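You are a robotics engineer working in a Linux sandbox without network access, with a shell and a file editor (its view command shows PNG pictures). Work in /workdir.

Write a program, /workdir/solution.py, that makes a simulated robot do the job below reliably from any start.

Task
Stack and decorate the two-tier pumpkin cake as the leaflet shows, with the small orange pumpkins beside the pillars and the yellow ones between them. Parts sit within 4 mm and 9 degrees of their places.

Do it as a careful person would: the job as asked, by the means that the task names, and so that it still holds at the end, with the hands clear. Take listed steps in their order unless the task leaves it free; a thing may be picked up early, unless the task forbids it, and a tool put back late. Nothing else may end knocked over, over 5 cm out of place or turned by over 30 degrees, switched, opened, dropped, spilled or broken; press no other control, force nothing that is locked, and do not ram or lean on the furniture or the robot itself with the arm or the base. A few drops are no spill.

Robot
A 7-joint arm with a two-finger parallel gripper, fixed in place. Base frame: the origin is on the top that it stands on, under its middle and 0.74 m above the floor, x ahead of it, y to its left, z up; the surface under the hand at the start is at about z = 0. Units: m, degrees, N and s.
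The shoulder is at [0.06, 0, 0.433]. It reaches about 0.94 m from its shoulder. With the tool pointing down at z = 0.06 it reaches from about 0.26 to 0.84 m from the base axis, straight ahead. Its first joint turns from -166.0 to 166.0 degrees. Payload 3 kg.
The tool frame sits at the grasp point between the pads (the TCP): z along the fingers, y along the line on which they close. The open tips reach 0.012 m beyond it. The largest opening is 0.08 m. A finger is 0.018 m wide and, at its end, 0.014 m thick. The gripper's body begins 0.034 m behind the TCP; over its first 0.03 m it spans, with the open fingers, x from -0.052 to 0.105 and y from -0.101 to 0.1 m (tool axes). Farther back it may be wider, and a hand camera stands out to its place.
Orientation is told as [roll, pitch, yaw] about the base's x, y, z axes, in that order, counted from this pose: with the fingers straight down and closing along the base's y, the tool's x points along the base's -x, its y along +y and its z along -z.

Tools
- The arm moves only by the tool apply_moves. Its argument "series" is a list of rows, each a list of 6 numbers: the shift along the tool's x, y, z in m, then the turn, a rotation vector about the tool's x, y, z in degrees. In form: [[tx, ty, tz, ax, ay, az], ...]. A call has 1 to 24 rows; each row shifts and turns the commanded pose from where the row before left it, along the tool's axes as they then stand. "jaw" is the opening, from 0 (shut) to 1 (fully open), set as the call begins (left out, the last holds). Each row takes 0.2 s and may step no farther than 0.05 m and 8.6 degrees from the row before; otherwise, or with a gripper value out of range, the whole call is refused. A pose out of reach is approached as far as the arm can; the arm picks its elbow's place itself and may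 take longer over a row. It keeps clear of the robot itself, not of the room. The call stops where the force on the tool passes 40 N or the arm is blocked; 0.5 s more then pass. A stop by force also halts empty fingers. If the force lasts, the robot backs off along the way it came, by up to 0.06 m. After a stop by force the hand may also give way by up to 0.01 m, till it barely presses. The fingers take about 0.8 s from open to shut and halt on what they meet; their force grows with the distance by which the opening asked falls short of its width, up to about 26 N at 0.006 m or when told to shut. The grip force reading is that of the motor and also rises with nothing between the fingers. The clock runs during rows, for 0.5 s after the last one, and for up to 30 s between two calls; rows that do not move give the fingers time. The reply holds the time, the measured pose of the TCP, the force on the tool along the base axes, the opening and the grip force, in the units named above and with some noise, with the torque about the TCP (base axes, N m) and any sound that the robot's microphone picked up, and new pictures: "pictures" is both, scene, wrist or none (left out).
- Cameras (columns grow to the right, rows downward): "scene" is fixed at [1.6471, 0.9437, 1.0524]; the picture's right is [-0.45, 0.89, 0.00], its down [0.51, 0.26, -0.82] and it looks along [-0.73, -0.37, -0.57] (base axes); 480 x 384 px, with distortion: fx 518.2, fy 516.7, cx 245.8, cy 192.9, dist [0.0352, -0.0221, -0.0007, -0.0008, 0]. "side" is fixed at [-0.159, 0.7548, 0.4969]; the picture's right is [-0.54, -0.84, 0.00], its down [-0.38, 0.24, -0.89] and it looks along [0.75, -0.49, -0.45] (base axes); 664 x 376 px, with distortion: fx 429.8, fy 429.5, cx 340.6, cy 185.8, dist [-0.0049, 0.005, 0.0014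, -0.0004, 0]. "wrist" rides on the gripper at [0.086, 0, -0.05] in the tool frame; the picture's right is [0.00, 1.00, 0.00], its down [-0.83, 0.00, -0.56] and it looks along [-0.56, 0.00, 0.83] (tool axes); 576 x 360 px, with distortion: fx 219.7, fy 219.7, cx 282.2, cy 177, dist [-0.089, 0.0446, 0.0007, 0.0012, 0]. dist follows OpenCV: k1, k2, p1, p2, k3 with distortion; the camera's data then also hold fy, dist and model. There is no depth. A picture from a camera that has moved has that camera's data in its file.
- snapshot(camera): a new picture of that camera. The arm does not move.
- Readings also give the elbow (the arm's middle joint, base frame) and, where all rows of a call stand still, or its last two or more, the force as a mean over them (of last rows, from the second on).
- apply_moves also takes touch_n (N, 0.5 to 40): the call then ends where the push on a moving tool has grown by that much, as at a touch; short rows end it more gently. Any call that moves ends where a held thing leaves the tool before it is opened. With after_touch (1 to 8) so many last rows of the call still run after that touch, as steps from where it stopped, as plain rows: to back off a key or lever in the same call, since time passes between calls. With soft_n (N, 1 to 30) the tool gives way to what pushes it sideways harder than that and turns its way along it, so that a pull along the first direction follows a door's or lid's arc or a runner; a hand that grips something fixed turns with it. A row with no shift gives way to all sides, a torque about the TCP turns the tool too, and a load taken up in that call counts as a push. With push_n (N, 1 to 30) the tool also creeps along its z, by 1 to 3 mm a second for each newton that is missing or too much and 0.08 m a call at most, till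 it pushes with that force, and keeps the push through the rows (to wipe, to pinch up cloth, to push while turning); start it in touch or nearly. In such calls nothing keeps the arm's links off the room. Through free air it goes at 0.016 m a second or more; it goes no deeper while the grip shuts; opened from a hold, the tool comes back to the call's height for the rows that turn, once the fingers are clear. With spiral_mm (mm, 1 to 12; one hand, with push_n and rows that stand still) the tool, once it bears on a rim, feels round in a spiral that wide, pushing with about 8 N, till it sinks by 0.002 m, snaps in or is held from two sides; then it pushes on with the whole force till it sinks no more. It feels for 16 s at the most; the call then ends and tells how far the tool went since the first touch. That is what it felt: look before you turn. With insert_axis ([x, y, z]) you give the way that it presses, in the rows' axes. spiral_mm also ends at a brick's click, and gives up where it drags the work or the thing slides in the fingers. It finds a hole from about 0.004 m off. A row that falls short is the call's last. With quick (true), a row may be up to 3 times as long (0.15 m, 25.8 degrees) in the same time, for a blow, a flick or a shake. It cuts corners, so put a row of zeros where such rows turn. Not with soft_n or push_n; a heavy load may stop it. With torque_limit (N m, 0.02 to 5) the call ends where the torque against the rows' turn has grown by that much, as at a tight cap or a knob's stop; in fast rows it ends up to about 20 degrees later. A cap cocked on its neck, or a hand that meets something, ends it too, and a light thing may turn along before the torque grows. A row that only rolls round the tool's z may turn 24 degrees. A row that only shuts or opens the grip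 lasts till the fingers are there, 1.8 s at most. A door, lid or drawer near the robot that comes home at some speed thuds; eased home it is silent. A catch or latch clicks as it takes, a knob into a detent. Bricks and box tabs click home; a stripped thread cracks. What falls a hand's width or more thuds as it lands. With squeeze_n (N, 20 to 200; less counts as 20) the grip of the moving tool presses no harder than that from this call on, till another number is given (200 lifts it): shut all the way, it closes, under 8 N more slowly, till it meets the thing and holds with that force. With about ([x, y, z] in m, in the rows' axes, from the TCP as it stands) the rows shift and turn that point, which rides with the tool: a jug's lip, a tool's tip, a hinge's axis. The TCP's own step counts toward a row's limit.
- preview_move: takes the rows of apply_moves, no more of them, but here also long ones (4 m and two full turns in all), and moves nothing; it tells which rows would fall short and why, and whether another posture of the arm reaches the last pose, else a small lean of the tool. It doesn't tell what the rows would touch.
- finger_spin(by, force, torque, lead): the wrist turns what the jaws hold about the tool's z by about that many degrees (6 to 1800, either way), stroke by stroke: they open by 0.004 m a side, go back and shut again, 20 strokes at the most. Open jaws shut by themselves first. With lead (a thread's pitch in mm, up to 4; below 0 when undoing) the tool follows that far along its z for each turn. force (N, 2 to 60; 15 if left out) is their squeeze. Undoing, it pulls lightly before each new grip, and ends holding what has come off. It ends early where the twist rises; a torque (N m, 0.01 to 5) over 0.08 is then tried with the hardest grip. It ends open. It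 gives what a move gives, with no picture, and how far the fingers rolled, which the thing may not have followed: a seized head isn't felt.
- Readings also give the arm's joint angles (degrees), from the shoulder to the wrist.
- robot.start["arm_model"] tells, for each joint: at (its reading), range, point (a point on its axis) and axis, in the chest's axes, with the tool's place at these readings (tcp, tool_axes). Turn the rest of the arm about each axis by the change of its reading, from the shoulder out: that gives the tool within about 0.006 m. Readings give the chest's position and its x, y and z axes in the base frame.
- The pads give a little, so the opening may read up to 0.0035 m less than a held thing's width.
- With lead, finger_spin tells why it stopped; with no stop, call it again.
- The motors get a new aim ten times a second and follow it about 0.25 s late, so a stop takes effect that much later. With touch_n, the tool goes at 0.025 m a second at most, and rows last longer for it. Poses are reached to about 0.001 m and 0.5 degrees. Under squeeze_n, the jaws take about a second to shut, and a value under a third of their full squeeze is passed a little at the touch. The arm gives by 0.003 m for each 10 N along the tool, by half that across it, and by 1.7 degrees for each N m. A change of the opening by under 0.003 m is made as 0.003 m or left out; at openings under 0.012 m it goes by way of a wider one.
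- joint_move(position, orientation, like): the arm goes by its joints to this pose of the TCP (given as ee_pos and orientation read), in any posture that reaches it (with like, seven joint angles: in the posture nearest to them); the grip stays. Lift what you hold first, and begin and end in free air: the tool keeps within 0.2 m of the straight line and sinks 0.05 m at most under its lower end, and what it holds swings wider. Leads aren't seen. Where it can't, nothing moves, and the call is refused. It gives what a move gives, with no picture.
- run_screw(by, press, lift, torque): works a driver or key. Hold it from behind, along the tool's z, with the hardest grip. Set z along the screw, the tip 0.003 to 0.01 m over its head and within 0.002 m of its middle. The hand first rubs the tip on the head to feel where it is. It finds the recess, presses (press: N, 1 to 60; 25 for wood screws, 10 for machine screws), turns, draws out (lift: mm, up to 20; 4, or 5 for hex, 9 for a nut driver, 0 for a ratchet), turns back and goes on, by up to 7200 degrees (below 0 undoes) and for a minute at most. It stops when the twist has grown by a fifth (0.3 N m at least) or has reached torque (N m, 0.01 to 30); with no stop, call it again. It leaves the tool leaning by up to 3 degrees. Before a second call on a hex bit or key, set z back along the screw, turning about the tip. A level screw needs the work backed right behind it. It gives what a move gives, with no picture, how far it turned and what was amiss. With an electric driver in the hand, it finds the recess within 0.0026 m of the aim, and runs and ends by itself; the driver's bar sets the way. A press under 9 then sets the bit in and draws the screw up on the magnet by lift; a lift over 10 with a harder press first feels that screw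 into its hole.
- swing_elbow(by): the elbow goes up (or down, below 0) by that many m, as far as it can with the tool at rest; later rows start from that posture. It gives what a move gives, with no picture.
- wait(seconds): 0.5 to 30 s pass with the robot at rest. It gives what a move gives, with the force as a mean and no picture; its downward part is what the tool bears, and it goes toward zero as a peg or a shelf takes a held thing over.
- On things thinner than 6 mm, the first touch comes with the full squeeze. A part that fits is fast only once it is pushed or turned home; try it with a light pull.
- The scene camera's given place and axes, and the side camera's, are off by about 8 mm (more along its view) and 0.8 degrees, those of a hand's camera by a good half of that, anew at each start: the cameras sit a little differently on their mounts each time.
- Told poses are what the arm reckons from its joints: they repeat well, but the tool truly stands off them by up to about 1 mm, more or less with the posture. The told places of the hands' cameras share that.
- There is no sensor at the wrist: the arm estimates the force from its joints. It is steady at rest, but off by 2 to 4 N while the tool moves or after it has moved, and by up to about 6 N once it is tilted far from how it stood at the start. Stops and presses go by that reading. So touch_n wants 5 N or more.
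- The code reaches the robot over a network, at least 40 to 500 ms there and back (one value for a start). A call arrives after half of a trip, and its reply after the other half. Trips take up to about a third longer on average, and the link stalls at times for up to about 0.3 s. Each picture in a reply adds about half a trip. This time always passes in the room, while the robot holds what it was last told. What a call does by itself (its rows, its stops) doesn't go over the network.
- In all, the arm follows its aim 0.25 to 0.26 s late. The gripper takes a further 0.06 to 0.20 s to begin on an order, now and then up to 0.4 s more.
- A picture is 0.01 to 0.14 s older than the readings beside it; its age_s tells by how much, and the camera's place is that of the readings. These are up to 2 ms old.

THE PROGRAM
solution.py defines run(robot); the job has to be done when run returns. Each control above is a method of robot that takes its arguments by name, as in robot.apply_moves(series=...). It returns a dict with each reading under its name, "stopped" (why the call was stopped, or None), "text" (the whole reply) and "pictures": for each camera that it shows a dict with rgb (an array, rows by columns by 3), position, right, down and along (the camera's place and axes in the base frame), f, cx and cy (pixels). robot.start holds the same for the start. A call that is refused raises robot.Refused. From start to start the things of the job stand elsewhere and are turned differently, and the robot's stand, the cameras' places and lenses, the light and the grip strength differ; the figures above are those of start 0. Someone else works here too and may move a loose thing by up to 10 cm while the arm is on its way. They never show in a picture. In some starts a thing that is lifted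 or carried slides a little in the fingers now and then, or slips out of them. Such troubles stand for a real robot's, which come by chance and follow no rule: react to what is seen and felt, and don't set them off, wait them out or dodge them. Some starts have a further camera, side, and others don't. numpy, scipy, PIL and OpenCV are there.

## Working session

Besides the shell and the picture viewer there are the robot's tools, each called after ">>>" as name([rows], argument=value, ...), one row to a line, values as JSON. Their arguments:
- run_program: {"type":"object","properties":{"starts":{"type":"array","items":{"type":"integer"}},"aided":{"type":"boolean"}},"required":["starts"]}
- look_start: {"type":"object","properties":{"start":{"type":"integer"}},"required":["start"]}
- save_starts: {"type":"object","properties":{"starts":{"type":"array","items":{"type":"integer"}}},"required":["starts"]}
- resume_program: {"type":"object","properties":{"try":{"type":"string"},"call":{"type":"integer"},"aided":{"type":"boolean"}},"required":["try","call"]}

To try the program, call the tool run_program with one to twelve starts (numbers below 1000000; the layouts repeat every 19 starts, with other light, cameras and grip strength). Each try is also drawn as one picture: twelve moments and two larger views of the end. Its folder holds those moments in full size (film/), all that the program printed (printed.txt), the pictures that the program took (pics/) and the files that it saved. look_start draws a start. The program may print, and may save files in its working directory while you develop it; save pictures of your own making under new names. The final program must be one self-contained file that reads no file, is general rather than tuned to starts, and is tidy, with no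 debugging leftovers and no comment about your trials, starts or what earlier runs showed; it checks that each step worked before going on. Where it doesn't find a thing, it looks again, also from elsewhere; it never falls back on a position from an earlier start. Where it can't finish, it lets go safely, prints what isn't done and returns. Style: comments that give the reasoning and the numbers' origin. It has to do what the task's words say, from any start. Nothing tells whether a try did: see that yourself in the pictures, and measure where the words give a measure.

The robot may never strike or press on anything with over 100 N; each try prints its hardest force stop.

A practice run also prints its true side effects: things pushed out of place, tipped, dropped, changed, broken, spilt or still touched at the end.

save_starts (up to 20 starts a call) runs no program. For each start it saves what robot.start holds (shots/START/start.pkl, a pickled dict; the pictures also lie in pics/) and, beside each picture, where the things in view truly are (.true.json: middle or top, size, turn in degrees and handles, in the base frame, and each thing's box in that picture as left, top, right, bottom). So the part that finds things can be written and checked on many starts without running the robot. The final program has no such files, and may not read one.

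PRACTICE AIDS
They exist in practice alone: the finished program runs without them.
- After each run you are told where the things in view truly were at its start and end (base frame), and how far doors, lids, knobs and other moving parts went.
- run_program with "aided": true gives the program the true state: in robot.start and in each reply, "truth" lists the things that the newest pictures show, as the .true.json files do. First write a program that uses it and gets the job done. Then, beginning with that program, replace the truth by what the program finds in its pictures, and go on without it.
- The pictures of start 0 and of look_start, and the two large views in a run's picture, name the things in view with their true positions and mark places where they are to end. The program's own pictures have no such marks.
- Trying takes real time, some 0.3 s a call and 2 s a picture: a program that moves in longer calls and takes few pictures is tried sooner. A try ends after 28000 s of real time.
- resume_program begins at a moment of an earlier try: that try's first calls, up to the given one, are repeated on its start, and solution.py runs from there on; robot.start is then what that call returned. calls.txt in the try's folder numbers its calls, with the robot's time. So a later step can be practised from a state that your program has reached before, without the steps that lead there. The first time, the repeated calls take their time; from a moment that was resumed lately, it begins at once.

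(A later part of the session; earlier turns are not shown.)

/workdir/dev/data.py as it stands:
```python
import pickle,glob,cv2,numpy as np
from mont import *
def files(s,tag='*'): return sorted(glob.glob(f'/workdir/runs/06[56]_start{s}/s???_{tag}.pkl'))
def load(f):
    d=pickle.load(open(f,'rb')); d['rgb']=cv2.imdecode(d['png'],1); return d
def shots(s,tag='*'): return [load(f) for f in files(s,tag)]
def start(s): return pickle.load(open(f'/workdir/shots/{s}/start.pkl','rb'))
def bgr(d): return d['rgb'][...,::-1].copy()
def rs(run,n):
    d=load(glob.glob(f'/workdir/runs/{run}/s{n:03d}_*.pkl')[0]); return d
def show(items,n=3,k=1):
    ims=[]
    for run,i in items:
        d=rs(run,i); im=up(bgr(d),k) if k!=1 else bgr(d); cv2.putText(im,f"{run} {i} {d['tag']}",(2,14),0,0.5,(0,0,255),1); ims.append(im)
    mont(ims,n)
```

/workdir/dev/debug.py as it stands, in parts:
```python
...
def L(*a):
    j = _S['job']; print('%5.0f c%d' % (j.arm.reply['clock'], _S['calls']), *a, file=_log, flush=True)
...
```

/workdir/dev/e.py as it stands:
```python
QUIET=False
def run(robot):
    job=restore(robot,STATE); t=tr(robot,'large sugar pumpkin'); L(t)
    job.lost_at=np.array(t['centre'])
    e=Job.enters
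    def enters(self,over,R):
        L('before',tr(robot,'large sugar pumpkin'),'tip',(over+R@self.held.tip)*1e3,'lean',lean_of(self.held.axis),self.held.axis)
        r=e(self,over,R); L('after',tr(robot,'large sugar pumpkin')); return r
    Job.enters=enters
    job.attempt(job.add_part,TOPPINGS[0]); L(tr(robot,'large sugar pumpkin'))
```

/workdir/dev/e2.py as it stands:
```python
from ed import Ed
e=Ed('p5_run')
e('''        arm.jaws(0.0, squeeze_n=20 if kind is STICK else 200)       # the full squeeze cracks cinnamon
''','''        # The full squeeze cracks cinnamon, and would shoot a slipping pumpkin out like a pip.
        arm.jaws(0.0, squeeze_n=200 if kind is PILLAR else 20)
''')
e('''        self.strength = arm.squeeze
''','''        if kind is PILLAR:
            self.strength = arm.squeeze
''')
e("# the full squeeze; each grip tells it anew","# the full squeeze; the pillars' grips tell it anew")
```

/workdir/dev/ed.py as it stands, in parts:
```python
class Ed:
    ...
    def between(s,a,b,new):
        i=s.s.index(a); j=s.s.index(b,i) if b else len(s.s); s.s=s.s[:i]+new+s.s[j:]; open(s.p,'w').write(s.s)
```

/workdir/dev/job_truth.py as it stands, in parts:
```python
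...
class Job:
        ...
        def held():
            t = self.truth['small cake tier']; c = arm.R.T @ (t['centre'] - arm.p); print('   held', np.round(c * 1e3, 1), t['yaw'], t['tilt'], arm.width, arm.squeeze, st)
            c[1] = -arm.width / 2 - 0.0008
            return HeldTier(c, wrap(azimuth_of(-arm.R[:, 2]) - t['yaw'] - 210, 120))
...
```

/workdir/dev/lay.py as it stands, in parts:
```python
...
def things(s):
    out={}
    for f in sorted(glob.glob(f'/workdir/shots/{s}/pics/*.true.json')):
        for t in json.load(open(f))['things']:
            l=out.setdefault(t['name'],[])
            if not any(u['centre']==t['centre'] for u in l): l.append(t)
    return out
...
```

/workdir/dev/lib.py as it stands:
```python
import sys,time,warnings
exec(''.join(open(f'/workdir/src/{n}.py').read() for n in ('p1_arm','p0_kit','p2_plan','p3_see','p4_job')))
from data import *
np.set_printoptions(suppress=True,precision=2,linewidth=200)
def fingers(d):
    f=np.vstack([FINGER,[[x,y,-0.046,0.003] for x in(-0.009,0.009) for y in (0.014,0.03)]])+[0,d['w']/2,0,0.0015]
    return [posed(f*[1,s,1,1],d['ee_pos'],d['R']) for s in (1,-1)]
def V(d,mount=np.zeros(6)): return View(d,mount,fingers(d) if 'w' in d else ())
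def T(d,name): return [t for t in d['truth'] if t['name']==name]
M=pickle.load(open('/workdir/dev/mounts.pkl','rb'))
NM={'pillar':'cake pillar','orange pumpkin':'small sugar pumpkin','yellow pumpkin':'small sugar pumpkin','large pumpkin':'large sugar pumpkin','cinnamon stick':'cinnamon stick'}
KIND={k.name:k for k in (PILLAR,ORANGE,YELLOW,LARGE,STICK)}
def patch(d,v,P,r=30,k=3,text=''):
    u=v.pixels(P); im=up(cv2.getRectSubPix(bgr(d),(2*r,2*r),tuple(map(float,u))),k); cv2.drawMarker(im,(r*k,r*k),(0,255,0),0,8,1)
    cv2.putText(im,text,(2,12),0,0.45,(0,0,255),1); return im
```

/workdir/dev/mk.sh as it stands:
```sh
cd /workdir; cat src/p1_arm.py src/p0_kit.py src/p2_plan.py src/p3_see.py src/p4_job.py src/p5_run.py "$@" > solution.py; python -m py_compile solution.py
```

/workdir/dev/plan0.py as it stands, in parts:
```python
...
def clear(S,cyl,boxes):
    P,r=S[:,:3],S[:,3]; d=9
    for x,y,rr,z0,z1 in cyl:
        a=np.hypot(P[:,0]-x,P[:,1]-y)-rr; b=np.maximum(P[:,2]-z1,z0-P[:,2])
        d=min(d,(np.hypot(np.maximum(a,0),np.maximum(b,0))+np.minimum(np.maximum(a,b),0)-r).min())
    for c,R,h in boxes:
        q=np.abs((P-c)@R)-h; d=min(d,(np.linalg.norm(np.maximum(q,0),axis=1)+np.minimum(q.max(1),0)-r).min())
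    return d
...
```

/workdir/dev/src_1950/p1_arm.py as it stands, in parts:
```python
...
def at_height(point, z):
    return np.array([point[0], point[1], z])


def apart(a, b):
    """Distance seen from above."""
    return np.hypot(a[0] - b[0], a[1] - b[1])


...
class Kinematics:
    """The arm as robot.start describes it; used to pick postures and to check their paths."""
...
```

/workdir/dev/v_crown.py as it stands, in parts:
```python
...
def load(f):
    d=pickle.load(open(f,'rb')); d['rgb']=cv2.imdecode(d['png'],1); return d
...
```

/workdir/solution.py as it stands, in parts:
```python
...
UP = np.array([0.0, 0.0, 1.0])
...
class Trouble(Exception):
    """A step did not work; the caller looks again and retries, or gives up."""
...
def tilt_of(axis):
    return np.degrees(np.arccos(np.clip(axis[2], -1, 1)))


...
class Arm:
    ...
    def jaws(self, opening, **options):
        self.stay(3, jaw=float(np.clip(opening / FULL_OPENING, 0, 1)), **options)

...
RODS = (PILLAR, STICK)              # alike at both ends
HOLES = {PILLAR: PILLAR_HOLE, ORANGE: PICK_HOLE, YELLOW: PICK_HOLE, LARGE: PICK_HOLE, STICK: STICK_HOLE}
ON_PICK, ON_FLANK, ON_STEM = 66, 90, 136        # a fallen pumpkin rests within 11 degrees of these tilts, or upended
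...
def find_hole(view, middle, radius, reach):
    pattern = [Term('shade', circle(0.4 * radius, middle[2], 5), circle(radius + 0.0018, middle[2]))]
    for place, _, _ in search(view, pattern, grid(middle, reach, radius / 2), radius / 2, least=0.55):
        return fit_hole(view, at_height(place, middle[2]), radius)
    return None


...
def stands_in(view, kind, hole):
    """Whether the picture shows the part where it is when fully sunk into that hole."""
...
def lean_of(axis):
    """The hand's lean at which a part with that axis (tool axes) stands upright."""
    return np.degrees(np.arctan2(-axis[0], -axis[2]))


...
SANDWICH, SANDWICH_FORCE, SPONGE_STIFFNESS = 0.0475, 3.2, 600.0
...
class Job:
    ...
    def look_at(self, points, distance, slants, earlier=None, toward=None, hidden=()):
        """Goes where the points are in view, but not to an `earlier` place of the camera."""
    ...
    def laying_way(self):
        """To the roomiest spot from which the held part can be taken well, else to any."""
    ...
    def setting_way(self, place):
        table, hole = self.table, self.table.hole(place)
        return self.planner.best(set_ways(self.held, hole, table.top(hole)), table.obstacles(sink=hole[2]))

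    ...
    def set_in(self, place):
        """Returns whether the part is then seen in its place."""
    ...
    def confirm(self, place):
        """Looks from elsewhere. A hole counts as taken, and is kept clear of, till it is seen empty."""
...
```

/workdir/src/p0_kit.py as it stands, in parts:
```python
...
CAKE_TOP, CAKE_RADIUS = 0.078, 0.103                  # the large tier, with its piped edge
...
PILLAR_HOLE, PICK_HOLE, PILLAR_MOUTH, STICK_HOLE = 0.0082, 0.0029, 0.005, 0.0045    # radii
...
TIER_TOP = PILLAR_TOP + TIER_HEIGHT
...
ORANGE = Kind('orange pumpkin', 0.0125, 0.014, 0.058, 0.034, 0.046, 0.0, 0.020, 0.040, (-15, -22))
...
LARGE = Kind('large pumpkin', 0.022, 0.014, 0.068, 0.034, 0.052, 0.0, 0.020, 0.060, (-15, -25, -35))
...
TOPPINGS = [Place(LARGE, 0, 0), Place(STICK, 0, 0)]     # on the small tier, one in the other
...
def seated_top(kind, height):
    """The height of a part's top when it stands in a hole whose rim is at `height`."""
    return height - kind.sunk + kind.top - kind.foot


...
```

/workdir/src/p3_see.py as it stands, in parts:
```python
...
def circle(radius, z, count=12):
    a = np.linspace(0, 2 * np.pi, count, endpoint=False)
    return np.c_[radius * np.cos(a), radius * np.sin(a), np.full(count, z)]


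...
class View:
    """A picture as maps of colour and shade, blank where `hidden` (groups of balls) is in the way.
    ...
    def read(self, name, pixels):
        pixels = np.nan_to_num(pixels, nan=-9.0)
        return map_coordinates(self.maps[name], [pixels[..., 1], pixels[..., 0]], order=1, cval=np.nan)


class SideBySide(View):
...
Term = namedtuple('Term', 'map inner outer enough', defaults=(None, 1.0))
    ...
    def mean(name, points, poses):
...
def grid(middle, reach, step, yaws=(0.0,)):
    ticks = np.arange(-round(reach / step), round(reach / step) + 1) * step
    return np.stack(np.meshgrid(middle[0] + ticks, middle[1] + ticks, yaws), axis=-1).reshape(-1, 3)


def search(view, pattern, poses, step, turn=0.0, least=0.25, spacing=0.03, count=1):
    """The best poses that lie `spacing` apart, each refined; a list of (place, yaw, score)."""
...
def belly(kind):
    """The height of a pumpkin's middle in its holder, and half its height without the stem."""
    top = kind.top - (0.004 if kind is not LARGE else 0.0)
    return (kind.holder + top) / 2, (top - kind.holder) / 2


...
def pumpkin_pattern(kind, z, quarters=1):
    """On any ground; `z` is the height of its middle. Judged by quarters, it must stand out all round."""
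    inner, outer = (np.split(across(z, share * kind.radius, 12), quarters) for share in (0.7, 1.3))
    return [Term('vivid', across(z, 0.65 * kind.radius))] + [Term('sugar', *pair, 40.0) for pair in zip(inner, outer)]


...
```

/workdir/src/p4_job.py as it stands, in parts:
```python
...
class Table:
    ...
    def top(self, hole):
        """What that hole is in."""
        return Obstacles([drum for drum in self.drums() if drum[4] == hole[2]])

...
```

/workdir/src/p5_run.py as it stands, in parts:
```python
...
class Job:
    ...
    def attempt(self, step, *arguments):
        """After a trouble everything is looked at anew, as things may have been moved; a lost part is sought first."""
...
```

View /tmp/a.png

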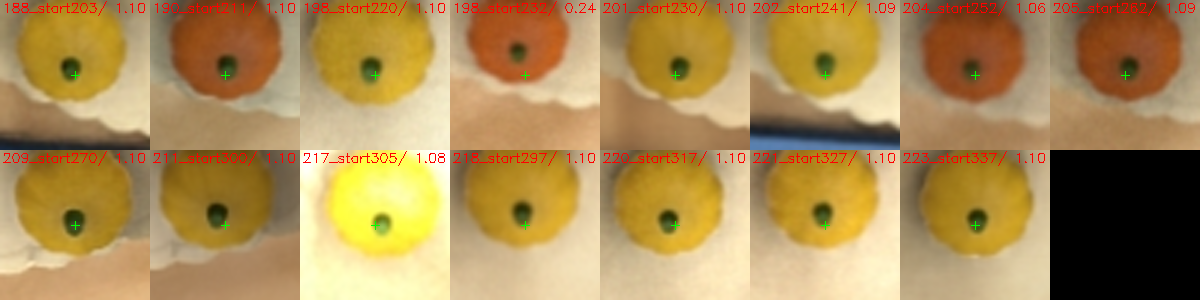

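```bash
cd /workdir; sed -n '/def order_rounded_down/,/def wait/p;/    def jaws/,/^    def [a-z]/p' src/p1_arm.py | head -70; sed -n '/^def find_lying/,/^def on_blue/p' src/p3_see.py; grep -n "SANDWICH\|JAW_GIVE\|SPONGE_STIFF" src/p4_job.py; cat dev/ed.py; cp -r src dev/src_229
```

```text
    def jaws(self, opening, **options):
        self.stay(3, jaw=float(np.clip(opening / FULL_OPENING, 0, 1)), **options)

    def order_rounded_down(self, opening):
    def order_rounded_down(self, opening):
        """The order near `opening` that the jaws, coming from fully open, overshoot the most.

        They stop on a grid of whole mm whose zero wanders from grip to grip; halving finds the
        order that is only just rounded down. The jaws must be in free air, and end open.
        """
        def reached(order):
            self.jaws(order)
            width = self.width
            self.jaws(FULL_OPENING)
            return width

        low, high, width = opening, opening + 0.001, reached(opening)
        for _ in range(4):
            middle = (low + high) / 2
            low, high = (low, middle) if reached(middle) > width + 0.0005 else (middle, high)
        return low - 0.00003

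    def wait(self, seconds):
def find_lying(view, kind, near, reach, ground):
    """Where such a part seems to lie on that height: a list of (middle, yaw)."""
    z = ground + kind.radius
    if kind in RODS:
        pattern, step, turn = rod_pattern(kind, z), 0.001 + kind.radius / 2, 0.3 / (kind.top - kind.foot) * 2
    else:
        pattern, step, turn = pumpkin_pattern(kind, z, quarters=4), 0.004, 0.0
    poses = grid(near, reach, step, np.arange(0, 180, turn or 180))
    found = search(view, pattern, poses, step, turn, least=0.9, spacing=0.02, count=12)
    return [(at_height(p, z), yaw) for p, yaw, _ in found if pumpkin_kind(view, kind, at_height(p, z)) is kind]


def fit_lying(kind, views, middles, yaws):
    """The pose of a fallen part from what `find_lying` gave in views from several sides; None if it isn't one."""
    rays = [np.eye(3) - np.outer(*[unit(p - view.origin)] * 2) for view, p in zip(views, middles)]
    middle = np.linalg.solve(sum(rays), sum(ray @ view.origin for ray, view in zip(rays, views)))
    if kind in RODS:
        pivot, tilts = (kind.top - kind.foot) / 2, range(74, 107, 4)
    else:
        pivot, yaws, tilts = belly(kind)[0] - kind.foot, range(0, 360, 10), (20, 45, ON_PICK, ON_FLANK, ON_STEM, 175)
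    axes = [turned('yz', [tilt, yaw]) @ UP for tilt in tilts for yaw in yaws]
    best, least = None, 0.6
    for guess in clearest(views, kind, [(middle - pivot * axis, axis) for axis in axes], 5):
        for _ in range(2):      # the outlines of the first fit are nearer to the true ones
            guess = fit_part(views, kind, guess, np.cross(UP, guess[1]), pivot, [0.003] * 3 + [0.15] * 2)
        if guess.share > least:
            best, least = guess, guess.share
    return best


def on_blue(view, poses):
262:SANDWICH, SANDWICH_FORCE, SPONGE_STIFFNESS = 0.0475, 3.2, 600.0
263:JAW_GIVE = 0.006        # how far the jaws stay short of their order at the full squeeze
353:    spread, holding = hand_balls(FULL_OPENING), np.vstack([hand_balls(SANDWICH), tier_balls(WELL_HELD)])
class Ed:
    def __init__(s,n): s.p=f'/workdir/src/{n}.py'; s.s=open(s.p).read()
    def __call__(s,a,b):
        assert s.s.count(a)==1,(s.s.count(a),a)
        s.s=s.s.replace(a,b); open(s.p,'w').write(s.s)
    def between(s,a,b,new):
        i=s.s.index(a); j=s.s.index(b,i) if b else len(s.s); s.s=s.s[:i]+new+s.s[j:]; open(s.p,'w').write(s.s)
```

```bash
cd /workdir; sed -n '/^class Arm/,/def order_rounded_down/p' src/p1_arm.py
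```

```text
class Arm:
    """The robot's calls, with poses in the base frame."""

    def __init__(self, robot):
        self.robot, self.reply = robot, robot.start
        self.aim = self.p, self.R       # the commanded pose, from which the rows count
        self.trim = np.zeros(3)         # what has to be added to an aim for the tool to get there

    p = property(lambda self: np.array(self.reply['ee_pos']))
    R = property(lambda self: turned('xyz', self.reply['orientation']) @ FINGERS_DOWN)
    q = property(lambda self: np.array(self.reply['joint angles']))
    force = property(lambda self: np.array(self.reply['contact_force']))
    width = property(lambda self: self.reply['grip_width'])
    squeeze = property(lambda self: self.reply['grip_force'])

    def move(self, p, R, step=0.02, turn=6.0, rest=0, **options):
        """Goes straight to the pose, `step` or `turn` per 0.2 s; returns why it was stopped, or None."""
        rows = rows_between(*self.aim, p + self.trim, R, step, turn) + [[0.0] * 6] * rest
        for first in range(0, len(rows), 24):
            self.reply = self.robot.apply_moves(series=rows[first:first + 24], **options)
            if self.reply['stopped']:
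                self.aim, self.trim = (self.p, self.R), np.zeros(3)
                return self.reply['stopped']
        self.aim = p + self.trim, R
        return None

    def align(self, p, R, point=np.zeros(3)):
        """Goes to the pose and takes out what `point` (tool axes) is still off by, if over 0.4 mm."""
        stopped = self.move(p, R, step=0.006)
        for _ in range(2):
            error = p + R @ point - (self.p + self.R @ point)
            if stopped or np.linalg.norm(error) < 0.0004:
                break
            self.trim = self.trim + np.clip(error, -0.005, 0.005)
            stopped = self.move(p, R)
        return stopped

    def swing(self, p, R, q):
        """Goes by the joints to the pose, in the posture nearest to q."""
        angles = Rotation.from_matrix(R @ FINGERS_DOWN).as_euler('xyz', degrees=True)
        self.reply = self.robot.joint_move(position=p.tolist(), orientation=angles.tolist(), like=q.tolist())
        self.aim = (self.p, self.R) if self.reply['stopped'] else (p, R)
        self.trim = np.zeros(3)
        return self.reply['stopped']

    def stay(self, rows=1, **options):
        self.reply = self.robot.apply_moves(series=[[0.0] * 6] * rows, **options)
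        if self.reply['stopped']:
            self.aim, self.trim = (self.p, self.R), np.zeros(3)

    def jaws(self, opening, **options):
        self.stay(3, jaw=float(np.clip(opening / FULL_OPENING, 0, 1)), **options)

    def order_rounded_down(self, opening):
```

```bash
cd /workdir/dev; cat > f1.py <<'E'
from ed import Ed
e=Ed('p3_see')
e("""    else:
        pattern = pumpkin_pattern(kind, belly(kind)[0] + rise)
    return bool(""","""    else:
        # One that lies over its hole has the same outline; so its dark hole or stem has to be on top.
        crown, radius = kind.top + rise - 0.001, STICK_HOLE if kind is LARGE else 0.003
        pattern = pumpkin_pattern(kind, belly(kind)[0] + rise)
        pattern.append(Term('shade', circle(0.3 * radius, crown, 5), circle(radius + 0.002, crown), 0.6))
    return bool(""")
E
python f1.py; cat > v_all.py <<'E'
from lib import *
import glob,pickle,cv2
fs=sorted(f for p in ('2*','1[6789]*') for k in ('setin','confirm') for f in glob.glob(f'/workdir/runs/{p}/s*_{k}.pkl'))
res={};ims=[]
def score(v,kind,hole):
    rise=hole[2]-kind.sunk-kind.foot; crown, radius = kind.top + rise - 0.001, STICK_HOLE if kind is LARGE else 0.003
    pattern = pumpkin_pattern(kind, belly(kind)[0] + rise)+[Term('shade', circle(0.3 * radius, crown, 5), circle(radius + 0.002, crown), 0.6)]
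    s=search(v, pattern, grid(hole, 0.002, 0.002), 0.001, least=0.05); return s[0][2] if s else 0
for f in fs:
    d=pickle.load(open(f,'rb'))
    if not d['truth']: continue
    c1=[(ORANGE,t) for t in T(d,'small sugar pumpkin') if 0.07<t['centre'][2]<0.1]+[(LARGE,t) for t in T(d,'large sugar pumpkin') if t['centre'][2]>0.17]
    if 'setin' in f: c1=[(k,t) for k,t in c1 if apart(t['centre'],d['ee_pos'])<0.04 and abs(d['w']-k.opening+0.004)<0.004]
    if not c1: continue
    d['rgb']=cv2.imdecode(d['png'],1); v=V(d,d['mount'])
    for k,t in c1:
        hole=at_height(t['centre'],TIER_TOP if k is LARGE else CAKE_TOP); s=score(v,k,hole)
        if t['tilt']<5: res.setdefault((k.name,d['tag']),[]).append(s)
        if (s<0.75)==(t['tilt']<5): ims.append(patch(d,v,at_height(hole,seated_top(k,hole[2])),30,2,f[14:17]+d['tag'][0]+' %.2f %d'%(s,t['tilt'])))
for k,r in res.items(): print(k,len(r),np.percentile(r,[0,1,5,25,50]),np.mean(np.array(r)>0.7))
ims+= [ims[0]*0]*(-len(ims)%10); cv2.imwrite('/tmp/a.png',np.vstack([np.hstack(ims[i:i+10]) for i in range(0,min(len(ims),40),10)]))
import json
for run,n in (('229_start401',545),('229_start408',621)):
    st=eval(open(f'/workdir/runs/{run}/state_large.txt').read(),dict(globals(),array=np.array))
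    f=f'/workdir/runs/{run}/pics/{n}_wrist.png'; d=json.load(open(f[:-4]+'.json')); d['rgb']=cv2.imread(f)[...,::-1].copy()
    print(run,score(View(d,st['mount']),LARGE,at_height(st['table']['cake'].middle,TIER_TOP)))
E
time python v_all.py
```

```text
('orange pumpkin', 'setin') 929 [0.85 1.2  1.21 1.22 1.22] 1.0
('large pumpkin', 'setin') 143 [0.17 1.14 1.22 1.22 1.22] 0.993006993006993
('orange pumpkin', 'confirm') 2 [0.   0.   0.01 0.04 0.08] 0.0
229_start401 0.592832471578149
229_start408 0.2568512472828842
real	0m31.002s
user	0m29.968s
sys	0m1.096s
```

View /tmp/a.png

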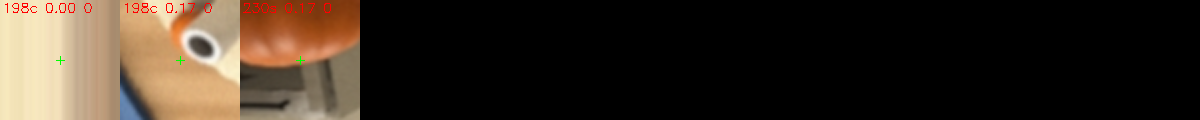

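```bash
cd /workdir/dev; cat > f2.py <<'E'
from ed import Ed
e=Ed('p3_see')
e("circle(radius + 0.002, crown), 0.6))","circle(radius + 0.002, crown)))")
e=Ed('p4_job')
e("""LAYING_LEANS = (-45, 25)    # beyond these the camera, or the box opposite it, meets the ground before the fingers
""","""LAYING_LEANS = (-45, 25)    # beyond these the camera, or the box opposite it, meets the ground before the fingers
STEEPEST = 44               # beyond this lean the camera looks nearly level, and can't tell how far out a pumpkin is
""")
e("""    if grip.kind in RODS or abs(lean) < 61 and abs(grip.axis[1]) < 0.18:""","""    if grip.kind in RODS or -61 < lean < STEEPEST and abs(grip.axis[1]) < 0.18:""")
e("""    At the cake the hand can lean by 60 degrees and list by 10.""","""    At the cake the hand can lean back by 60 degrees and list by 10.""")
e("""-18 if kind in RODS or resting == ON_PICK else -36)""","""-18 if kind in RODS else -30 if resting == ON_PICK else -36)""")
e("""    def drums(self):""","""    def fill(self, place):
        if not place.ring:
            self.stacked.append((place.kind.radius, seated_top(place.kind, self.hole(place)[2])))
        self.filled.add(place)

    def drums(self):""")
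e=Ed('p5_run')
e("""        table.filled.add(place)
        if not place.ring:
            table.stacked.append((kind.radius, seated_top(kind, hole[2])))
""","""        table.fill(place)
""")
e.between("    def confirm(self, place):","    def add_part",'''    def confirm(self, place):
        """Looks from elsewhere; a part that is not seen standing there is then sought as a fallen one.

        A rod may be there all the same, so its hole counts as taken, and is kept clear of, till it is seen empty.
        """
        table, kind, earlier = self.table, place.kind, []
        hole = table.hole(place)
        for _ in range(3):
            view = self.look_at(hole + circle(0.04, 0.02), 0.2, (30, 40), earlier)
            if stands_in(view, kind, hole):
                return
            if empty := find_hole(view, hole, HOLES[kind], 0.002) is not None:
                break
        if empty or kind not in RODS:
            table.filled.remove(place)
            del table.stacked[len(table.stacked) - (not place.ring):]
            self.lost_at = hole
        raise Trouble(f'the {kind.name} does not stand in its hole')

''')
e("""        if not self.set_in(place):
            self.confirm(place)""","""        if place not in self.table.filled and not self.set_in(place):
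            self.confirm(place)""")
e("""        if tilt_of(axis) < 25:
""","""        if tilt_of(axis) < 9 and np.linalg.norm(tip + kind.sunk * UP - table.hole(place)) < 0.004:
            return table.fill(place)        # it stands in its hole after all
        if tilt_of(axis) < 25:
""")
e("""        self.lost_at, self.origin = None, self.laying_way() or self.origin
        if self.setting_way(place) is None:
""","""        laying = self.laying_way()
        self.lost_at, self.origin = None, laying or self.origin
        if laying and kind not in RODS and lean_of(self.held.axis) > STEEPEST or self.setting_way(place) is None:
""")
e("""        self.arm.jaws(order)
        self.held, self.origin = WELL""","""        self.arm.jaws(order)
        jerked = self.arm.reply['stopped']      # then the jaws overshot their order, and a tighter one would dent it
        self.held, self.origin = WELL""")
e("""                self.sandwich -= max(0.001, round((SANDWICH_FORCE - force) / SPONGE_STIFFNESS, 3))
""","""                self.sandwich -= 0 if jerked else max(0.001, round((SANDWICH_FORCE - force) / SPONGE_STIFFNESS, 3))
""")
E
python f2.py; sed -i 's/crown), 0.6)\]/crown))]/; s/for k in (.setin.,.confirm.)/for k in ("setin","locatecake","comeover")/' v_all.py; time python v_all.py; python --version; cd ..; echo "QUIET=False" > dev/e2.py; sh dev/mk.sh;  awk 'length>120' solution.py; sed -i 's/^    e=Job.enters/    e=Job.enters/' dev/e.py; cat dev/mkr.sh
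```

```text
('orange pumpkin', 'setin') 929 [0.62 1.14 1.17 1.2  1.2 ] 0.9989235737351991
('orange pumpkin', 'locatecake') 1543 [0.   0.39 0.67 1.07 1.14] 0.9442644199611148
('orange pumpkin', 'comeover') 97 [0.   0.   0.   0.   0.77] 0.5773195876288659
('large pumpkin', 'comeover') 6 [0.   0.   0.   0.06 0.73] 0.5
('large pumpkin', 'setin') 143 [0.1  1.   1.22 1.22 1.22] 0.993006993006993
('large pumpkin', 'locatecake') 14 [1.22 1.22 1.22 1.22 1.22] 1.0
229_start401 0.3869759284856423
229_start408 0.15845129494881796
Python 3.13.15
# mkr.sh statefile script
cd /workdir; (echo "STATE='''"; cat $1; echo "'''.strip()") > dev/_state.py; sh dev/mk.sh dev/debug.py dev/_state.py $2
real	0m46.538s
user	0m45.673s
sys	0m0.665s
```

```bash
cd /workdir; sh dev/mkr.sh runs/229_start401/state_lost.txt dev/e.py; tail -3 solution.py
```

```text
        r=e(self,over,R); L('after',tr(robot,'large sugar pumpkin')); return r
    Job.enters=enters
    job.attempt(job.add_part,TOPPINGS[0]); L(tr(robot,'large sugar pumpkin'))
```

>>> resume_program(try="229_start401", call=441, aided=true)

```text
start 401: the program ran to its end; ended at 1050 s after 109 calls; force stops 0; side effects: none; picture: runs/235_start401/film.png
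truly, at the start (base frame, m): cake pillar middle [0.682, 0.393, 0.07], turned 175.0 degrees; cake pillar middle [0.747, 0.386, 0.07], turned 175.0 degrees; cake pillar middle [0.812, 0.38, 0.07], turned 175.0 degrees; small sugar pumpkin middle [0.234, 0.394, 0.036], turned -177.0 degrees; small sugar pumpkin middle [0.169, 0.39, 0.036], turned -177.0 degrees; small sugar pumpkin middle [0.173, 0.325, 0.036], turned -177.0 degrees; small sugar pumpkin middle [0.238, 0.329, 0.036], turned -177.0 degrees; small sugar pumpkin middle [0.104, 0.386, 0.036], turned -177.0 degrees; small sugar pumpkin middle [0.108, 0.322, 0.036], turned -177.0 degrees; small cake tier middle [0.733, 0.237, 0.073], turned 175.0 degrees; large sugar pumpkin middle [0.218, 0.233, 0.041], turned -177.0 degrees; cinnamon stick middle [0.134, 0.228, 0.032], turned -177.0 degrees; large cake tier middle [0.465, 0.255, 0.039], turned -180.0 degrees; tier board middle [0.736, 0.272, 0.026], turned 175.0 degrees; cake leaflet middle [0.403, -0.033, 0.133], turned 173.0 degrees; decoration board middle [0.176, 0.28, 0.017], turned -177.0 degrees
truly, at the end (base frame, m): cake pillar middle [0.504, 0.277, 0.07], turned -131.0 degrees; cake pillar middle [0.426, 0.278, 0.07], turned -93.0 degrees; small sugar pumpkin middle [0.535, 0.295, 0.08], turned 143.0 degrees; small sugar pumpkin middle [0.465, 0.335, 0.08], turned -172.0 degrees; small sugar pumpkin middle [0.464, 0.174, 0.08], turned -11.0 degrees; small sugar pumpkin middle [0.395, 0.214, 0.08], turned 134.0 degrees; small sugar pumpkin middle [0.395, 0.295, 0.08], turned -147.0 degrees; small sugar pumpkin middle [0.535, 0.215, 0.08], turned 33.0 degrees; small cake tier middle [0.464, 0.255, 0.148], turned -60.0 degrees; large sugar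 pumpkin middle [0.465, 0.255, 0.188], turned -97.0 degrees; cinnamon stick middle [0.133, 0.228, 0.032], turned -177.0 degrees; large cake tier middle [0.465, 0.255, 0.039], turned 180.0 degrees; cake leaflet middle [0.403, -0.033, 0.133], turned 173.0 degrees; tier board middle [0.736, 0.272, 0.026], turned 175.0 degrees; decoration board middle [0.176, 0.28, 0.017], turned -177.0 degrees
TROUBLE pick_up there is no free path for the arm
TROUBLE pick_up there is no free path for the arm
TROUBLE pick_up there is no free path for the arm
TROUBLE pick_up the large pumpkin could not be taken the right way round
```

```bash
cd /workdir; cut -c1-260 runs/235_start401/log.txt; sed -n '/def travel/,$p' src/p2_plan.py
```

```text
  777 c0 {'name': 'large sugar pumpkin', 'centre': [0.31, 0.099, 0.02], 'size': [0.044, 0.044, 0.054], 'yaw': 158.0, 'tilt': 84, 'foot_top_z': [-0.013, 0.054]}
  777 c0 check_holders False 1
  804 c9 find_fallen large pumpkin (array([310.5,  99.1,  20.8]), 'err', array([-0.5, -0.1, -0.8]), 'tilt', 87, 84, 'share', np.float64(0.79))
  811 c10 TROUBLE in pick_up there is no free path for the arm pic 3
  811 c10 back_off 
  811 c10 check_holders False 1
  838 c19 find_fallen large pumpkin (array([310.6,  99. ,  21.7]), 'err', array([-0.6,  0. , -1.7]), 'tilt', 92, 84, 'share', np.float64(0.86))
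  844 c20 TROUBLE in pick_up there is no free path for the arm pic 7
  844 c20 back_off 
  844 c20 check_holders False 1
  871 c29 find_fallen large pumpkin (array([310.7,  98.7,  21.8]), 'err', array([-0.7,  0.3, -1.8]), 'tilt', 92, 84, 'share', np.float64(0.78))
  876 c30 TROUBLE in pick_up there is no free path for the arm pic 11
  876 c30 back_off 
  876 c30 check_holders False 1
  903 c39 find_fallen large pumpkin (array([310. ,  99.6,  26.6]), 'err', array([-0. , -0.6, -6.6]), 'tilt', 116, 84, 'share', np.float64(0.77))
  956 c62 put_back 
  956 c62 TROUBLE in pick_up the large pumpkin could not be taken the right way round pic 15
  956 c62 back_off 
  956 c62 check_holders False 1
  978 c70 find_fallen large pumpkin (array([667.4, 147.7,  29.2]), 'err', array([-0.4,  0.3, -1.2]), 'tilt', 53, 54, 'share', np.float64(0.83))
 1000 c79 pick_up 0.0427 -47 [-27.7   0.2  25.8]
 1018 c86 come_over (array([-0.5,  0.2,  0.8]), 1) slid [ 0.1 -1.  -0.1] [0. 0. 0.]
 1024 c90 before {'name': 'large sugar pumpkin', 'centre': [0.465, 0.256, 0.215], 'size': [0.044, 0.044, 0.054], 'yaw': -97.0, 'tilt': 1, 'foot_top_z': [0.188, 0.243]} tip [464.2 254.7 181. ] lean -47.38259448791341 [ 0.7  0.  -0.7]
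 1040 c100 after {'name': 'large sugar pumpkin', 'centre': [0.465, 0.256, 0.199], 'size': [0.044, 0.044, 0.054], 'yaw': -97.0, 'tilt': 1, 'foot_top_z': [0.172, 0.226]}
 1049 c105 set_in [-0.1  0.1] [0.161, 0.215] 0
 1049 c105 {'name': 'large sugar pumpkin', 'centre': [0.465, 0.255, 0.188], 'size': [0.044, 0.044, 0.054], 'yaw': -97.0, 'tilt': 0, 'foot_top_z': [0.161, 0.215]}
    def travel(self, way, obstacles, balls, laden, low):
        """Goes to the way's first pose; returns why it was stopped, or None."""
        stops = low and self.low_route(*way.poses[0], way.q, balls, obstacles)
        for stop in stops or self.roomiest_route(way, balls, obstacles):
            stopped = self.creep(*stop) if laden else self.swing(*stop)
            if stopped:
                return stopped
        return None
```

```bash
cd /workdir; sed -n '/^class Planner/,$p' src/p2_plan.py
```

```text
class Planner:
    """Chooses among ways by their room to spare, and finds joint paths between them."""

    AMPLE = 0.012       # more room than this is no better: places are known to a few mm
    UPRIGHT = -10       # the shoulder leans farther back than this only where nothing else will do

    def __init__(self, arm):
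        self.arm, self.kin = arm, Kinematics(arm.robot.start)

    def sound(self, q):
        """The room behind the robot is unseen, so the elbow stays over the base or ahead of it."""
        return q is not None and self.kin.margin(q) > 4 and q[1] > -25 and abs(q[2]) < 35

    def posture(self, p, R, seed=None):
        for start in self.kin.seeds(p, R) if seed is None else [seed]:
            q = self.kin.inverse(p, R, start)
            if self.sound(q):
                return q
        return None

    def arm_gap(self, q, obstacles):
        balls = forearm_balls(*self.kin.forward(q)[2:])
        return min(obstacles.gap(balls), obstacles.room_gap(balls))

    def best(self, ways, obstacles, least=0.001):
        """The cheapest way in reach, with its first posture; None if there is none."""
        best = None
        for way in sorted(ways, key=lambda w: w.cost):
            if best and way.cost >= best.cost:
                break
            gap = min(self.AMPLE, obstacles.gap_along(way, least))
            way = way._replace(cost=way.cost + 2 * (1 - gap / self.AMPLE) ** 2)
            if gap < least or best and way.cost >= best.cost:
                continue
            postures = []
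            for p, R in way.poses:
                q = self.posture(p, R, postures[-1] if postures else None)
                if q is None or self.arm_gap(q, obstacles) < least + 0.003:
                    break
                postures.append(q)
            else:
                cramped = max(0.0, 1 - min(map(self.kin.margin, postures)) / 20)
                room = min(self.arm_gap(q, obstacles) for q in postures)
                cost = (way.cost + 0.5 * cramped ** 2 + 2 * max(0.0, 1 - room / (2 * self.AMPLE)) ** 2
                        + np.abs(postures[0] - self.arm.q).max() / 1500 + abs(postures[0][2]) / 150
                        + max(0.0, 20 - min(abs(q[5]) for q in postures)) / 100
                        + max(0.0, self.UPRIGHT - min(q[1] for q in postures)))
                if not best or cost < best.cost:
                    best = way._replace(cost=cost, q=postures[0])
        return best

    def gaps_at(self, q, balls, obstacles):
        """To the things and to the room."""
        p, R, points, axes = self.kin.forward(q)
        balls = np.vstack([posed(balls, p, R), forearm_balls(points, axes)])
        return np.array([obstacles.gap(balls), obstacles.room_gap(balls)])

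    def leg_is_free(self, qa, qb, balls, obstacles, spare):
        """Joints move evenly; `spare` room is asked for, or nearly as much as the ends have.

        The room's boxes are generous, so a leg that has to be tight may come 2 cm closer to them.
        """
        ends = np.minimum(*(self.gaps_at(q, balls, obstacles) for q in (qa, qb)))
        need = np.minimum(spare, ends - [0.002, 0.022 - spare])
        steps = np.linspace(qa, qb, int(np.abs(qb - qa).max() / 3) + 6)
        return all((self.gaps_at(q, balls, obstacles) >= need).all() for q in steps[1:-1])

    def is_free(self, stops, balls, obstacles, spare):
        postures = [self.arm.q] + [stop[2] for stop in stops]
        return all(self.leg_is_free(a, b, balls, obstacles, spare) for a, b in zip(postures, postures[1:]))

    def route(self, p, R, q, balls, obstacles, spare):
        """Stops on the way to a pose, or None: direct if free, else over ever higher points above both ends.

        Where the elbow has no headroom for those, it only rises a little from the lower end. Last
        of all it also goes by a pose high over the table, where the wrist has room to turn.
        """
        arm = self.arm

        def raised(place, tool, posture, z):
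            outward = heading(azimuth_of(place))
            for shift in [out * outward for out in (0.0, 0.05, 0.1, -0.05)] + [-0.12 * tool[:, 2]]:
                via = at_height(place + shift, z)
                lifted = self.posture(via, tool, posture) if z > place[2] + 0.01 else None
                if (lifted is not None and lifted[1] > self.UPRIGHT
                        and self.gaps_at(lifted, balls, obstacles).min() > 0.75 * spare
                        and self.leg_is_free(posture, lifted, balls, obstacles, spare)):
                    return [(via, tool, lifted)]
            return []

        aloft = np.array([(arm.q[0] + q[0]) / 2, 10, 0, 100, 0, 70, (arm.q[6] + q[6]) / 2])
        low, top = sorted([arm.p[2], p[2]])
        for between in ([], [(*self.kin.forward(aloft)[:2], aloft)]):
            for z in (0.0, top, top + 0.04, top + 0.08, top + 0.13, top + 0.19, low + 0.06, low + 0.12):
                stops = raised(arm.p, arm.R, arm.q, z) + between + raised(p, R, q, z) + [(p, R, q)]
                if self.is_free(stops, balls, obstacles, spare):
                    return stops
        return None

    def low_route(self, p, R, q, balls, obstacles, spare=0.016):
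        """Stops on the straight line, no higher than the things under it ask for, or None.

        It is meant for pumpkins: one that slips from high up bounces and rolls off the table.
        """
        arm = self.arm
        legs = int(max(apart(p, arm.p) / 0.04, np.abs(q - arm.q).max() / 25)) + 1
        places, seeds = np.linspace(arm.p, p, 4 * legs + 1), np.linspace(arm.q, q, 4 * legs + 1)
        tools, heights = [self.kin.forward(seed)[1] for seed in seeds], np.arange(min(arm.p[2], p[2]), 0.4, 0.005)
        free = [next((z for z in heights if obstacles.gap(posed(balls, at_height(place, z), tool)) > spare), 1.0)
                for place, tool in zip(places, tools)]
        # Each stop is high enough for both of its legs, and the way has a single hump.
        levels = [max(free[max(0, i - 4):i + 5]) for i in range(0, len(free), 4)]
        levels = np.minimum(np.maximum.accumulate(levels), np.maximum.accumulate(levels[::-1])[::-1])
        stops = [(at_height(place, z), tool, self.posture(at_height(place, z), tool, seed))
                 for place, z, tool, seed in zip(places[::4], levels, tools[::4], seeds[::4])]
        stops = stops[int(levels[0] < arm.p[2] + 0.002):len(stops) - int(levels[-1] < p[2] + 0.002)] + [(p, R, q)]
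        if all(stop[2] is not None and stop[2][1] > self.UPRIGHT for stop in stops):
            return stops if self.is_free(stops, balls, obstacles, spare - 0.004) else None
        return None

    def roomiest_route(self, way, balls, obstacles):
        for spare in (0.02, 0.012, 0.006):
            stops = self.route(*way.poses[0], way.q, balls, obstacles, spare)
            if stops:
                return stops
        raise Trouble('there is no free path for the arm')

    def swing(self, p, R, q, splits=2):
        """A joint move that the robot refuses as too wide is made in halves."""
        try:
            return self.arm.swing(p, R, q)
        except self.arm.robot.Refused as refusal:
            if not splits:
                raise Trouble(f'the arm refused a move ({refusal})')
        half = (self.arm.q + q) / 2
        return self.swing(*self.kin.forward(half)[:2], half, splits - 1) or self.swing(p, R, q, splits - 1)

    def creep(self, p, R, q):
        """In joint moves of 5 cm, which stay near 0.1 m/s: a part that slips from a fast hand flies off the table.

        Rows would be as slow, but let the elbow drift off the path that was checked.
        """
        count = int(max(np.linalg.norm(p - self.arm.p) / 0.05, np.abs(q - self.arm.q).max() / 25)) + 1
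        for step in np.linspace(self.arm.q, q, count + 1)[1:-1]:
            stopped = self.swing(*self.kin.forward(step)[:2], step)
            if stopped:
                return stopped
        return self.swing(p, R, q)

    def travel(self, way, obstacles, balls, laden, low):
        """Goes to the way's first pose; returns why it was stopped, or None."""
        stops = low and self.low_route(*way.poses[0], way.q, balls, obstacles)
        for stop in stops or self.roomiest_route(way, balls, obstacles):
            stopped = self.creep(*stop) if laden else self.swing(*stop)
            if stopped:
                return stopped
        return None
```

```bash
cd /workdir/dev; cat > f3.py <<'E'
from ed import Ed
e=Ed('p2_plan')
e("""        self.arm, self.kin = arm, Kinematics(arm.robot.start)
""","""        self.arm, self.kin = arm, Kinematics(arm.robot.start)
        self.cut_off = []       # postures to which no path was found; those near them are a last resort
""")
e("""                        + max(0.0, self.UPRIGHT - min(q[1] for q in postures)))
""","""                        + max(0.0, self.UPRIGHT - min(q[1] for q in postures))
                        + 10 * any(np.abs(postures[0] - q).max() < 25 for q in self.cut_off))
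""")
e("""        raise Trouble('there is no free path for the arm')""","""        self.cut_off.append(way.q)
        raise Trouble('there is no free path for the arm')""")
e=Ed('p5_run')
e("""    ATTEMPTS = 9        # at each step; a pumpkin that falls upended may take five of them""","""    ATTEMPTS = 12       # at each step; a pumpkin that falls upended may take six of them""")
e("""                return step(*arguments)
""","""                step(*arguments)
                self.planner.cut_off.clear()        # the next step sets out from elsewhere
                return
""")
E
python f3.py; cd ..; sh dev/mkr.sh runs/229_start401/state_lost.txt dev/e.py
```

```text
(no output)
```

>>> resume_program(try="229_start401", call=441, aided=true)

```text
start 401: the program ran to its end; ended at 1174 s after 182 calls; force stops 0; side effects: none; picture: runs/236_start401/film.png
truly, at the start (base frame, m): cake pillar middle [0.682, 0.393, 0.07], turned 175.0 degrees; cake pillar middle [0.747, 0.386, 0.07], turned 175.0 degrees; cake pillar middle [0.812, 0.38, 0.07], turned 175.0 degrees; small sugar pumpkin middle [0.234, 0.394, 0.036], turned -177.0 degrees; small sugar pumpkin middle [0.169, 0.39, 0.036], turned -177.0 degrees; small sugar pumpkin middle [0.173, 0.325, 0.036], turned -177.0 degrees; small sugar pumpkin middle [0.238, 0.329, 0.036], turned -177.0 degrees; small sugar pumpkin middle [0.104, 0.386, 0.036], turned -177.0 degrees; small sugar pumpkin middle [0.108, 0.322, 0.036], turned -177.0 degrees; small cake tier middle [0.733, 0.237, 0.073], turned 175.0 degrees; large sugar pumpkin middle [0.218, 0.233, 0.041], turned -177.0 degrees; cinnamon stick middle [0.134, 0.228, 0.032], turned -177.0 degrees; large cake tier middle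 [0.465, 0.255, 0.039], turned -180.0 degrees; tier board middle [0.736, 0.272, 0.026], turned 175.0 degrees; cake leaflet middle [0.403, -0.033, 0.133], turned 173.0 degrees; decoration board middle [0.176, 0.28, 0.017], turned -177.0 degrees
truly, at the end (base frame, m): cake pillar middle [0.504, 0.277, 0.07], turned -131.0 degrees; cake pillar middle [0.426, 0.278, 0.07], turned -93.0 degrees; small sugar pumpkin middle [0.535, 0.295, 0.08], turned 143.0 degrees; small sugar pumpkin middle [0.465, 0.335, 0.08], turned -172.0 degrees; small sugar pumpkin middle [0.464, 0.174, 0.08], turned -11.0 degrees; small sugar pumpkin middle [0.395, 0.214, 0.08], turned 134.0 degrees; small sugar pumpkin middle [0.395, 0.295, 0.08], turned -147.0 degrees; small sugar pumpkin middle [0.535, 0.215, 0.08], turned 33.0 degrees; small cake tier middle [0.464, 0.255, 0.148], turned -60.0 degrees; large sugar pumpkin middle [0.464, 0.256, 0.188], turned -97.0 degrees; cinnamon stick middle [0.133, 0.228, 0.032], turned -177.0 degrees; large cake tier middle [0.465, 0.255, 0.039], turned 180.0 degrees; cake leaflet middle [0.403, -0.033, 0.133], turned 173.0 degrees; tier board middle [0.736, 0.272, 0.026], turned 175.0 degrees; decoration board middle [0.176, 0.28, 0.017], turned -177.0 degrees
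TROUBLE pick_up the large pumpkin could not be taken the right way round
TROUBLE pick_up the large pumpkin could not be taken the right way round
TROUBLE pick_up the large pumpkin could not be taken the right way round
```

```bash
cd /workdir; cut -c1-200 runs/236_start401/log.txt
```

```text
  777 c0 {'name': 'large sugar pumpkin', 'centre': [0.31, 0.099, 0.02], 'size': [0.044, 0.044, 0.054], 'yaw': 158.0, 'tilt': 84, 'foot_top_z': [-0.013, 0.054]}
  777 c0 check_holders False 1
  804 c9 find_fallen large pumpkin (array([310.8,  98.3,  22. ]), 'err', array([-0.8,  0.7, -2. ]), 'tilt', 94, 84, 'share', np.float64(0.83))
  867 c35 put_back 
  867 c35 TROUBLE in pick_up the large pumpkin could not be taken the right way round pic 3
  867 c35 back_off 
  867 c35 check_holders False 1
  888 c43 find_fallen large pumpkin (array([665.9, 149.3,  44. ]), 'err', array([  5.1,  12.7, -16. ]), 'tilt', 151, 55, 'share', np.float64(0.77))
  928 c59    STOP apply_moves stopped in row 6: the force on the tool changed by as much as was aske [1.6, 0.7, -0.9]
  931 c61    STOP apply_moves stopped in row 6: the force on the tool changed by as much as was aske [1.9, 0.0, -1.3]
  934 c63    STOP apply_moves stopped in row 6: the force on the tool changed by as much as was aske [3.0, 0.3, -0.2]
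  938 c65    STOP apply_moves stopped in row 6: the force on the tool changed by as much as was aske [2.0, 0.1, 0.4]
  941 c67    STOP apply_moves stopped in row 6: the force on the tool changed by as much as was aske [1.6, 0.9, 0.2]
  944 c69    STOP apply_moves stopped in row 5: the force on the tool changed by as much as was aske [1.0, 0.4, -0.6]
  947 c71    STOP apply_moves stopped in row 6: the force on the tool changed by as much as was aske [1.1, 1.0, 0.2]
  984 c90    STOP apply_moves stopped in row 6: the force on the tool changed by as much as was aske [1.3, 1.1, 3.4]
  988 c92    STOP apply_moves stopped in row 6: the force on the tool changed by as much as was aske [1.1, 0.7, 3.3]
  991 c94    STOP apply_moves stopped in row 6: the force on the tool changed by as much as was aske [1.8, 0.1, 2.7]
  994 c96    STOP apply_moves stopped in row 6: the force on the tool changed by as much as was aske [1.5, 0.3, 2.4]
  997 c98    STOP apply_moves stopped in row 6: the force on the tool changed by as much as was aske [1.2, 0.7, 2.1]
 1000 c100    STOP apply_moves stopped in row 6: the force on the tool changed by as much as was aske [1.2, 0.9, 2.3]
 1003 c102    STOP apply_moves stopped in row 6: the force on the tool changed by as much as was aske [0.7, 1.0, 1.8]
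 1012 c105 put_back 
 1012 c105 TROUBLE in pick_up the large pumpkin could not be taken the right way round pic 7
 1012 c105 back_off 
 1012 c105 check_holders False 1
 1030 c113 find_fallen large pumpkin (array([697.6, 334.5,  37.3]), 'err', array([ 0.4, -0.5, -1.3]), 'tilt', 104, 103, 'share', np.float64(0.79))
 1079 c133 put_back 
 1079 c133 TROUBLE in pick_up the large pumpkin could not be taken the right way round pic 11
 1079 c133 back_off 
 1079 c133 check_holders False 1
 1099 c141 find_fallen large pumpkin (array([661.9, 132.2,  25.4]), 'err', array([ 0.1, -0.2, -1.4]), 'tilt', 39, 39, 'share', np.float64(0.78))
 1122 c150 pick_up 0.043 -39 [-23.7   0.4  30.1]
 1142 c160 come_over (array([-0.3,  0.3,  1.3]), 1) slid [ 5.  -1.3  2.3] [-5.5  0.1 -3.9]
 1146 c162 before {'name': 'large sugar pumpkin', 'centre': [0.465, 0.255, 0.215], 'size': [0.044, 0.044, 0.054], 'yaw': -97.0, 'tilt': 1, 'foot_top_z': [0.187, 0.242]} tip [464.3 254.8 181. ] lean -3
 1164 c173 after {'name': 'large sugar pumpkin', 'centre': [0.465, 0.255, 0.199], 'size': [0.044, 0.044, 0.054], 'yaw': -97.0, 'tilt': 1, 'foot_top_z': [0.171, 0.226]}
 1172 c178 set_in [-1.1  1.1] [0.161, 0.215] 0
 1172 c178 {'name': 'large sugar pumpkin', 'centre': [0.464, 0.256, 0.188], 'size': [0.044, 0.044, 0.054], 'yaw': -97.0, 'tilt': 0, 'foot_top_z': [0.161, 0.215]}
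```

```bash
cd /workdir/dev; sed -n '/^def blue_patches/,/^def stands/p' ../src/p3_see.py; sed -n '/def gap_along/,/^class Plan/p' ../src/p2_plan.py; cat > f4.py <<'E'
from ed import Ed
e=Ed('p4_job')
e("""    inside = [p for p in spots if (np.linalg.norm(spots - p, axis=1) < 0.05).sum() > 14 and apart(p, found_at) > 0.04]
""","""    around = (np.linalg.norm(spots - spots[:, None], axis=2) < 0.05).sum(axis=1)    # fewer toward an edge
    inside = [spots[i] for i in np.argsort(-around) if around[i] > 14 and apart(spots[i], found_at) > 0.04]
""")
e=Ed('p5_run')
e("""key=lambda pair: -min(map(things.gap_along, pair)))""","""key=lambda pair: -round(min(map(things.gap_along, pair)), 3))""")
E
python f4.py; cat >> e.py <<'E'
    global stands_in
    s=stands_in; stands_in=lambda *a: False
    job.attempt(job.add_part,TOPPINGS[0]); L('refilled',job.table.stacked,TOPPINGS[0] in job.table.filled)
    stands_in=s; job.confirm(TOPPINGS[0])
E
cd ..; sh dev/mkr.sh runs/229_start401/state_lost.txt dev/e.py
```

```text
def blue_patches(view, middle):
    """The two boards that flank the cake, each as the points of the table that it covers."""
    poses = grid(middle, 0.5, 0.02)
    side = round(len(poses) ** 0.5)
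    blue = view.read('blue', view.pixels(poses + BOARD_TOP * UP)).reshape(side, side) > 0.5
    count, labels = cv2.connectedComponents(cv2.dilate(blue.astype(np.uint8), np.ones((2, 2))))
    patches = [poses[((labels == label) & blue).ravel()] for label in range(1, count)]
    patches = [p for p in patches if len(p) > 25 and apart(p.mean(axis=0), middle) < 0.45]
    return sorted(patches, key=len)[-2:]


def stands_in(view, kind, hole):
    def gap_along(self, way, least=-1.0):
        """The least gap at the way's poses; it is not followed further once under `least`."""
        gap = np.inf
        for (p, R), balls in zip(way.poses, way.balls):
            gap = min(gap, self.gap(posed(balls, p, R)))
            if gap < least:
                break
        return gap


# One way of doing something: the tool's poses on it and the balls that ride with the tool at each.
Way = namedtuple('Way', 'cost poses balls note q', defaults=(None, None))


class Planner:
```

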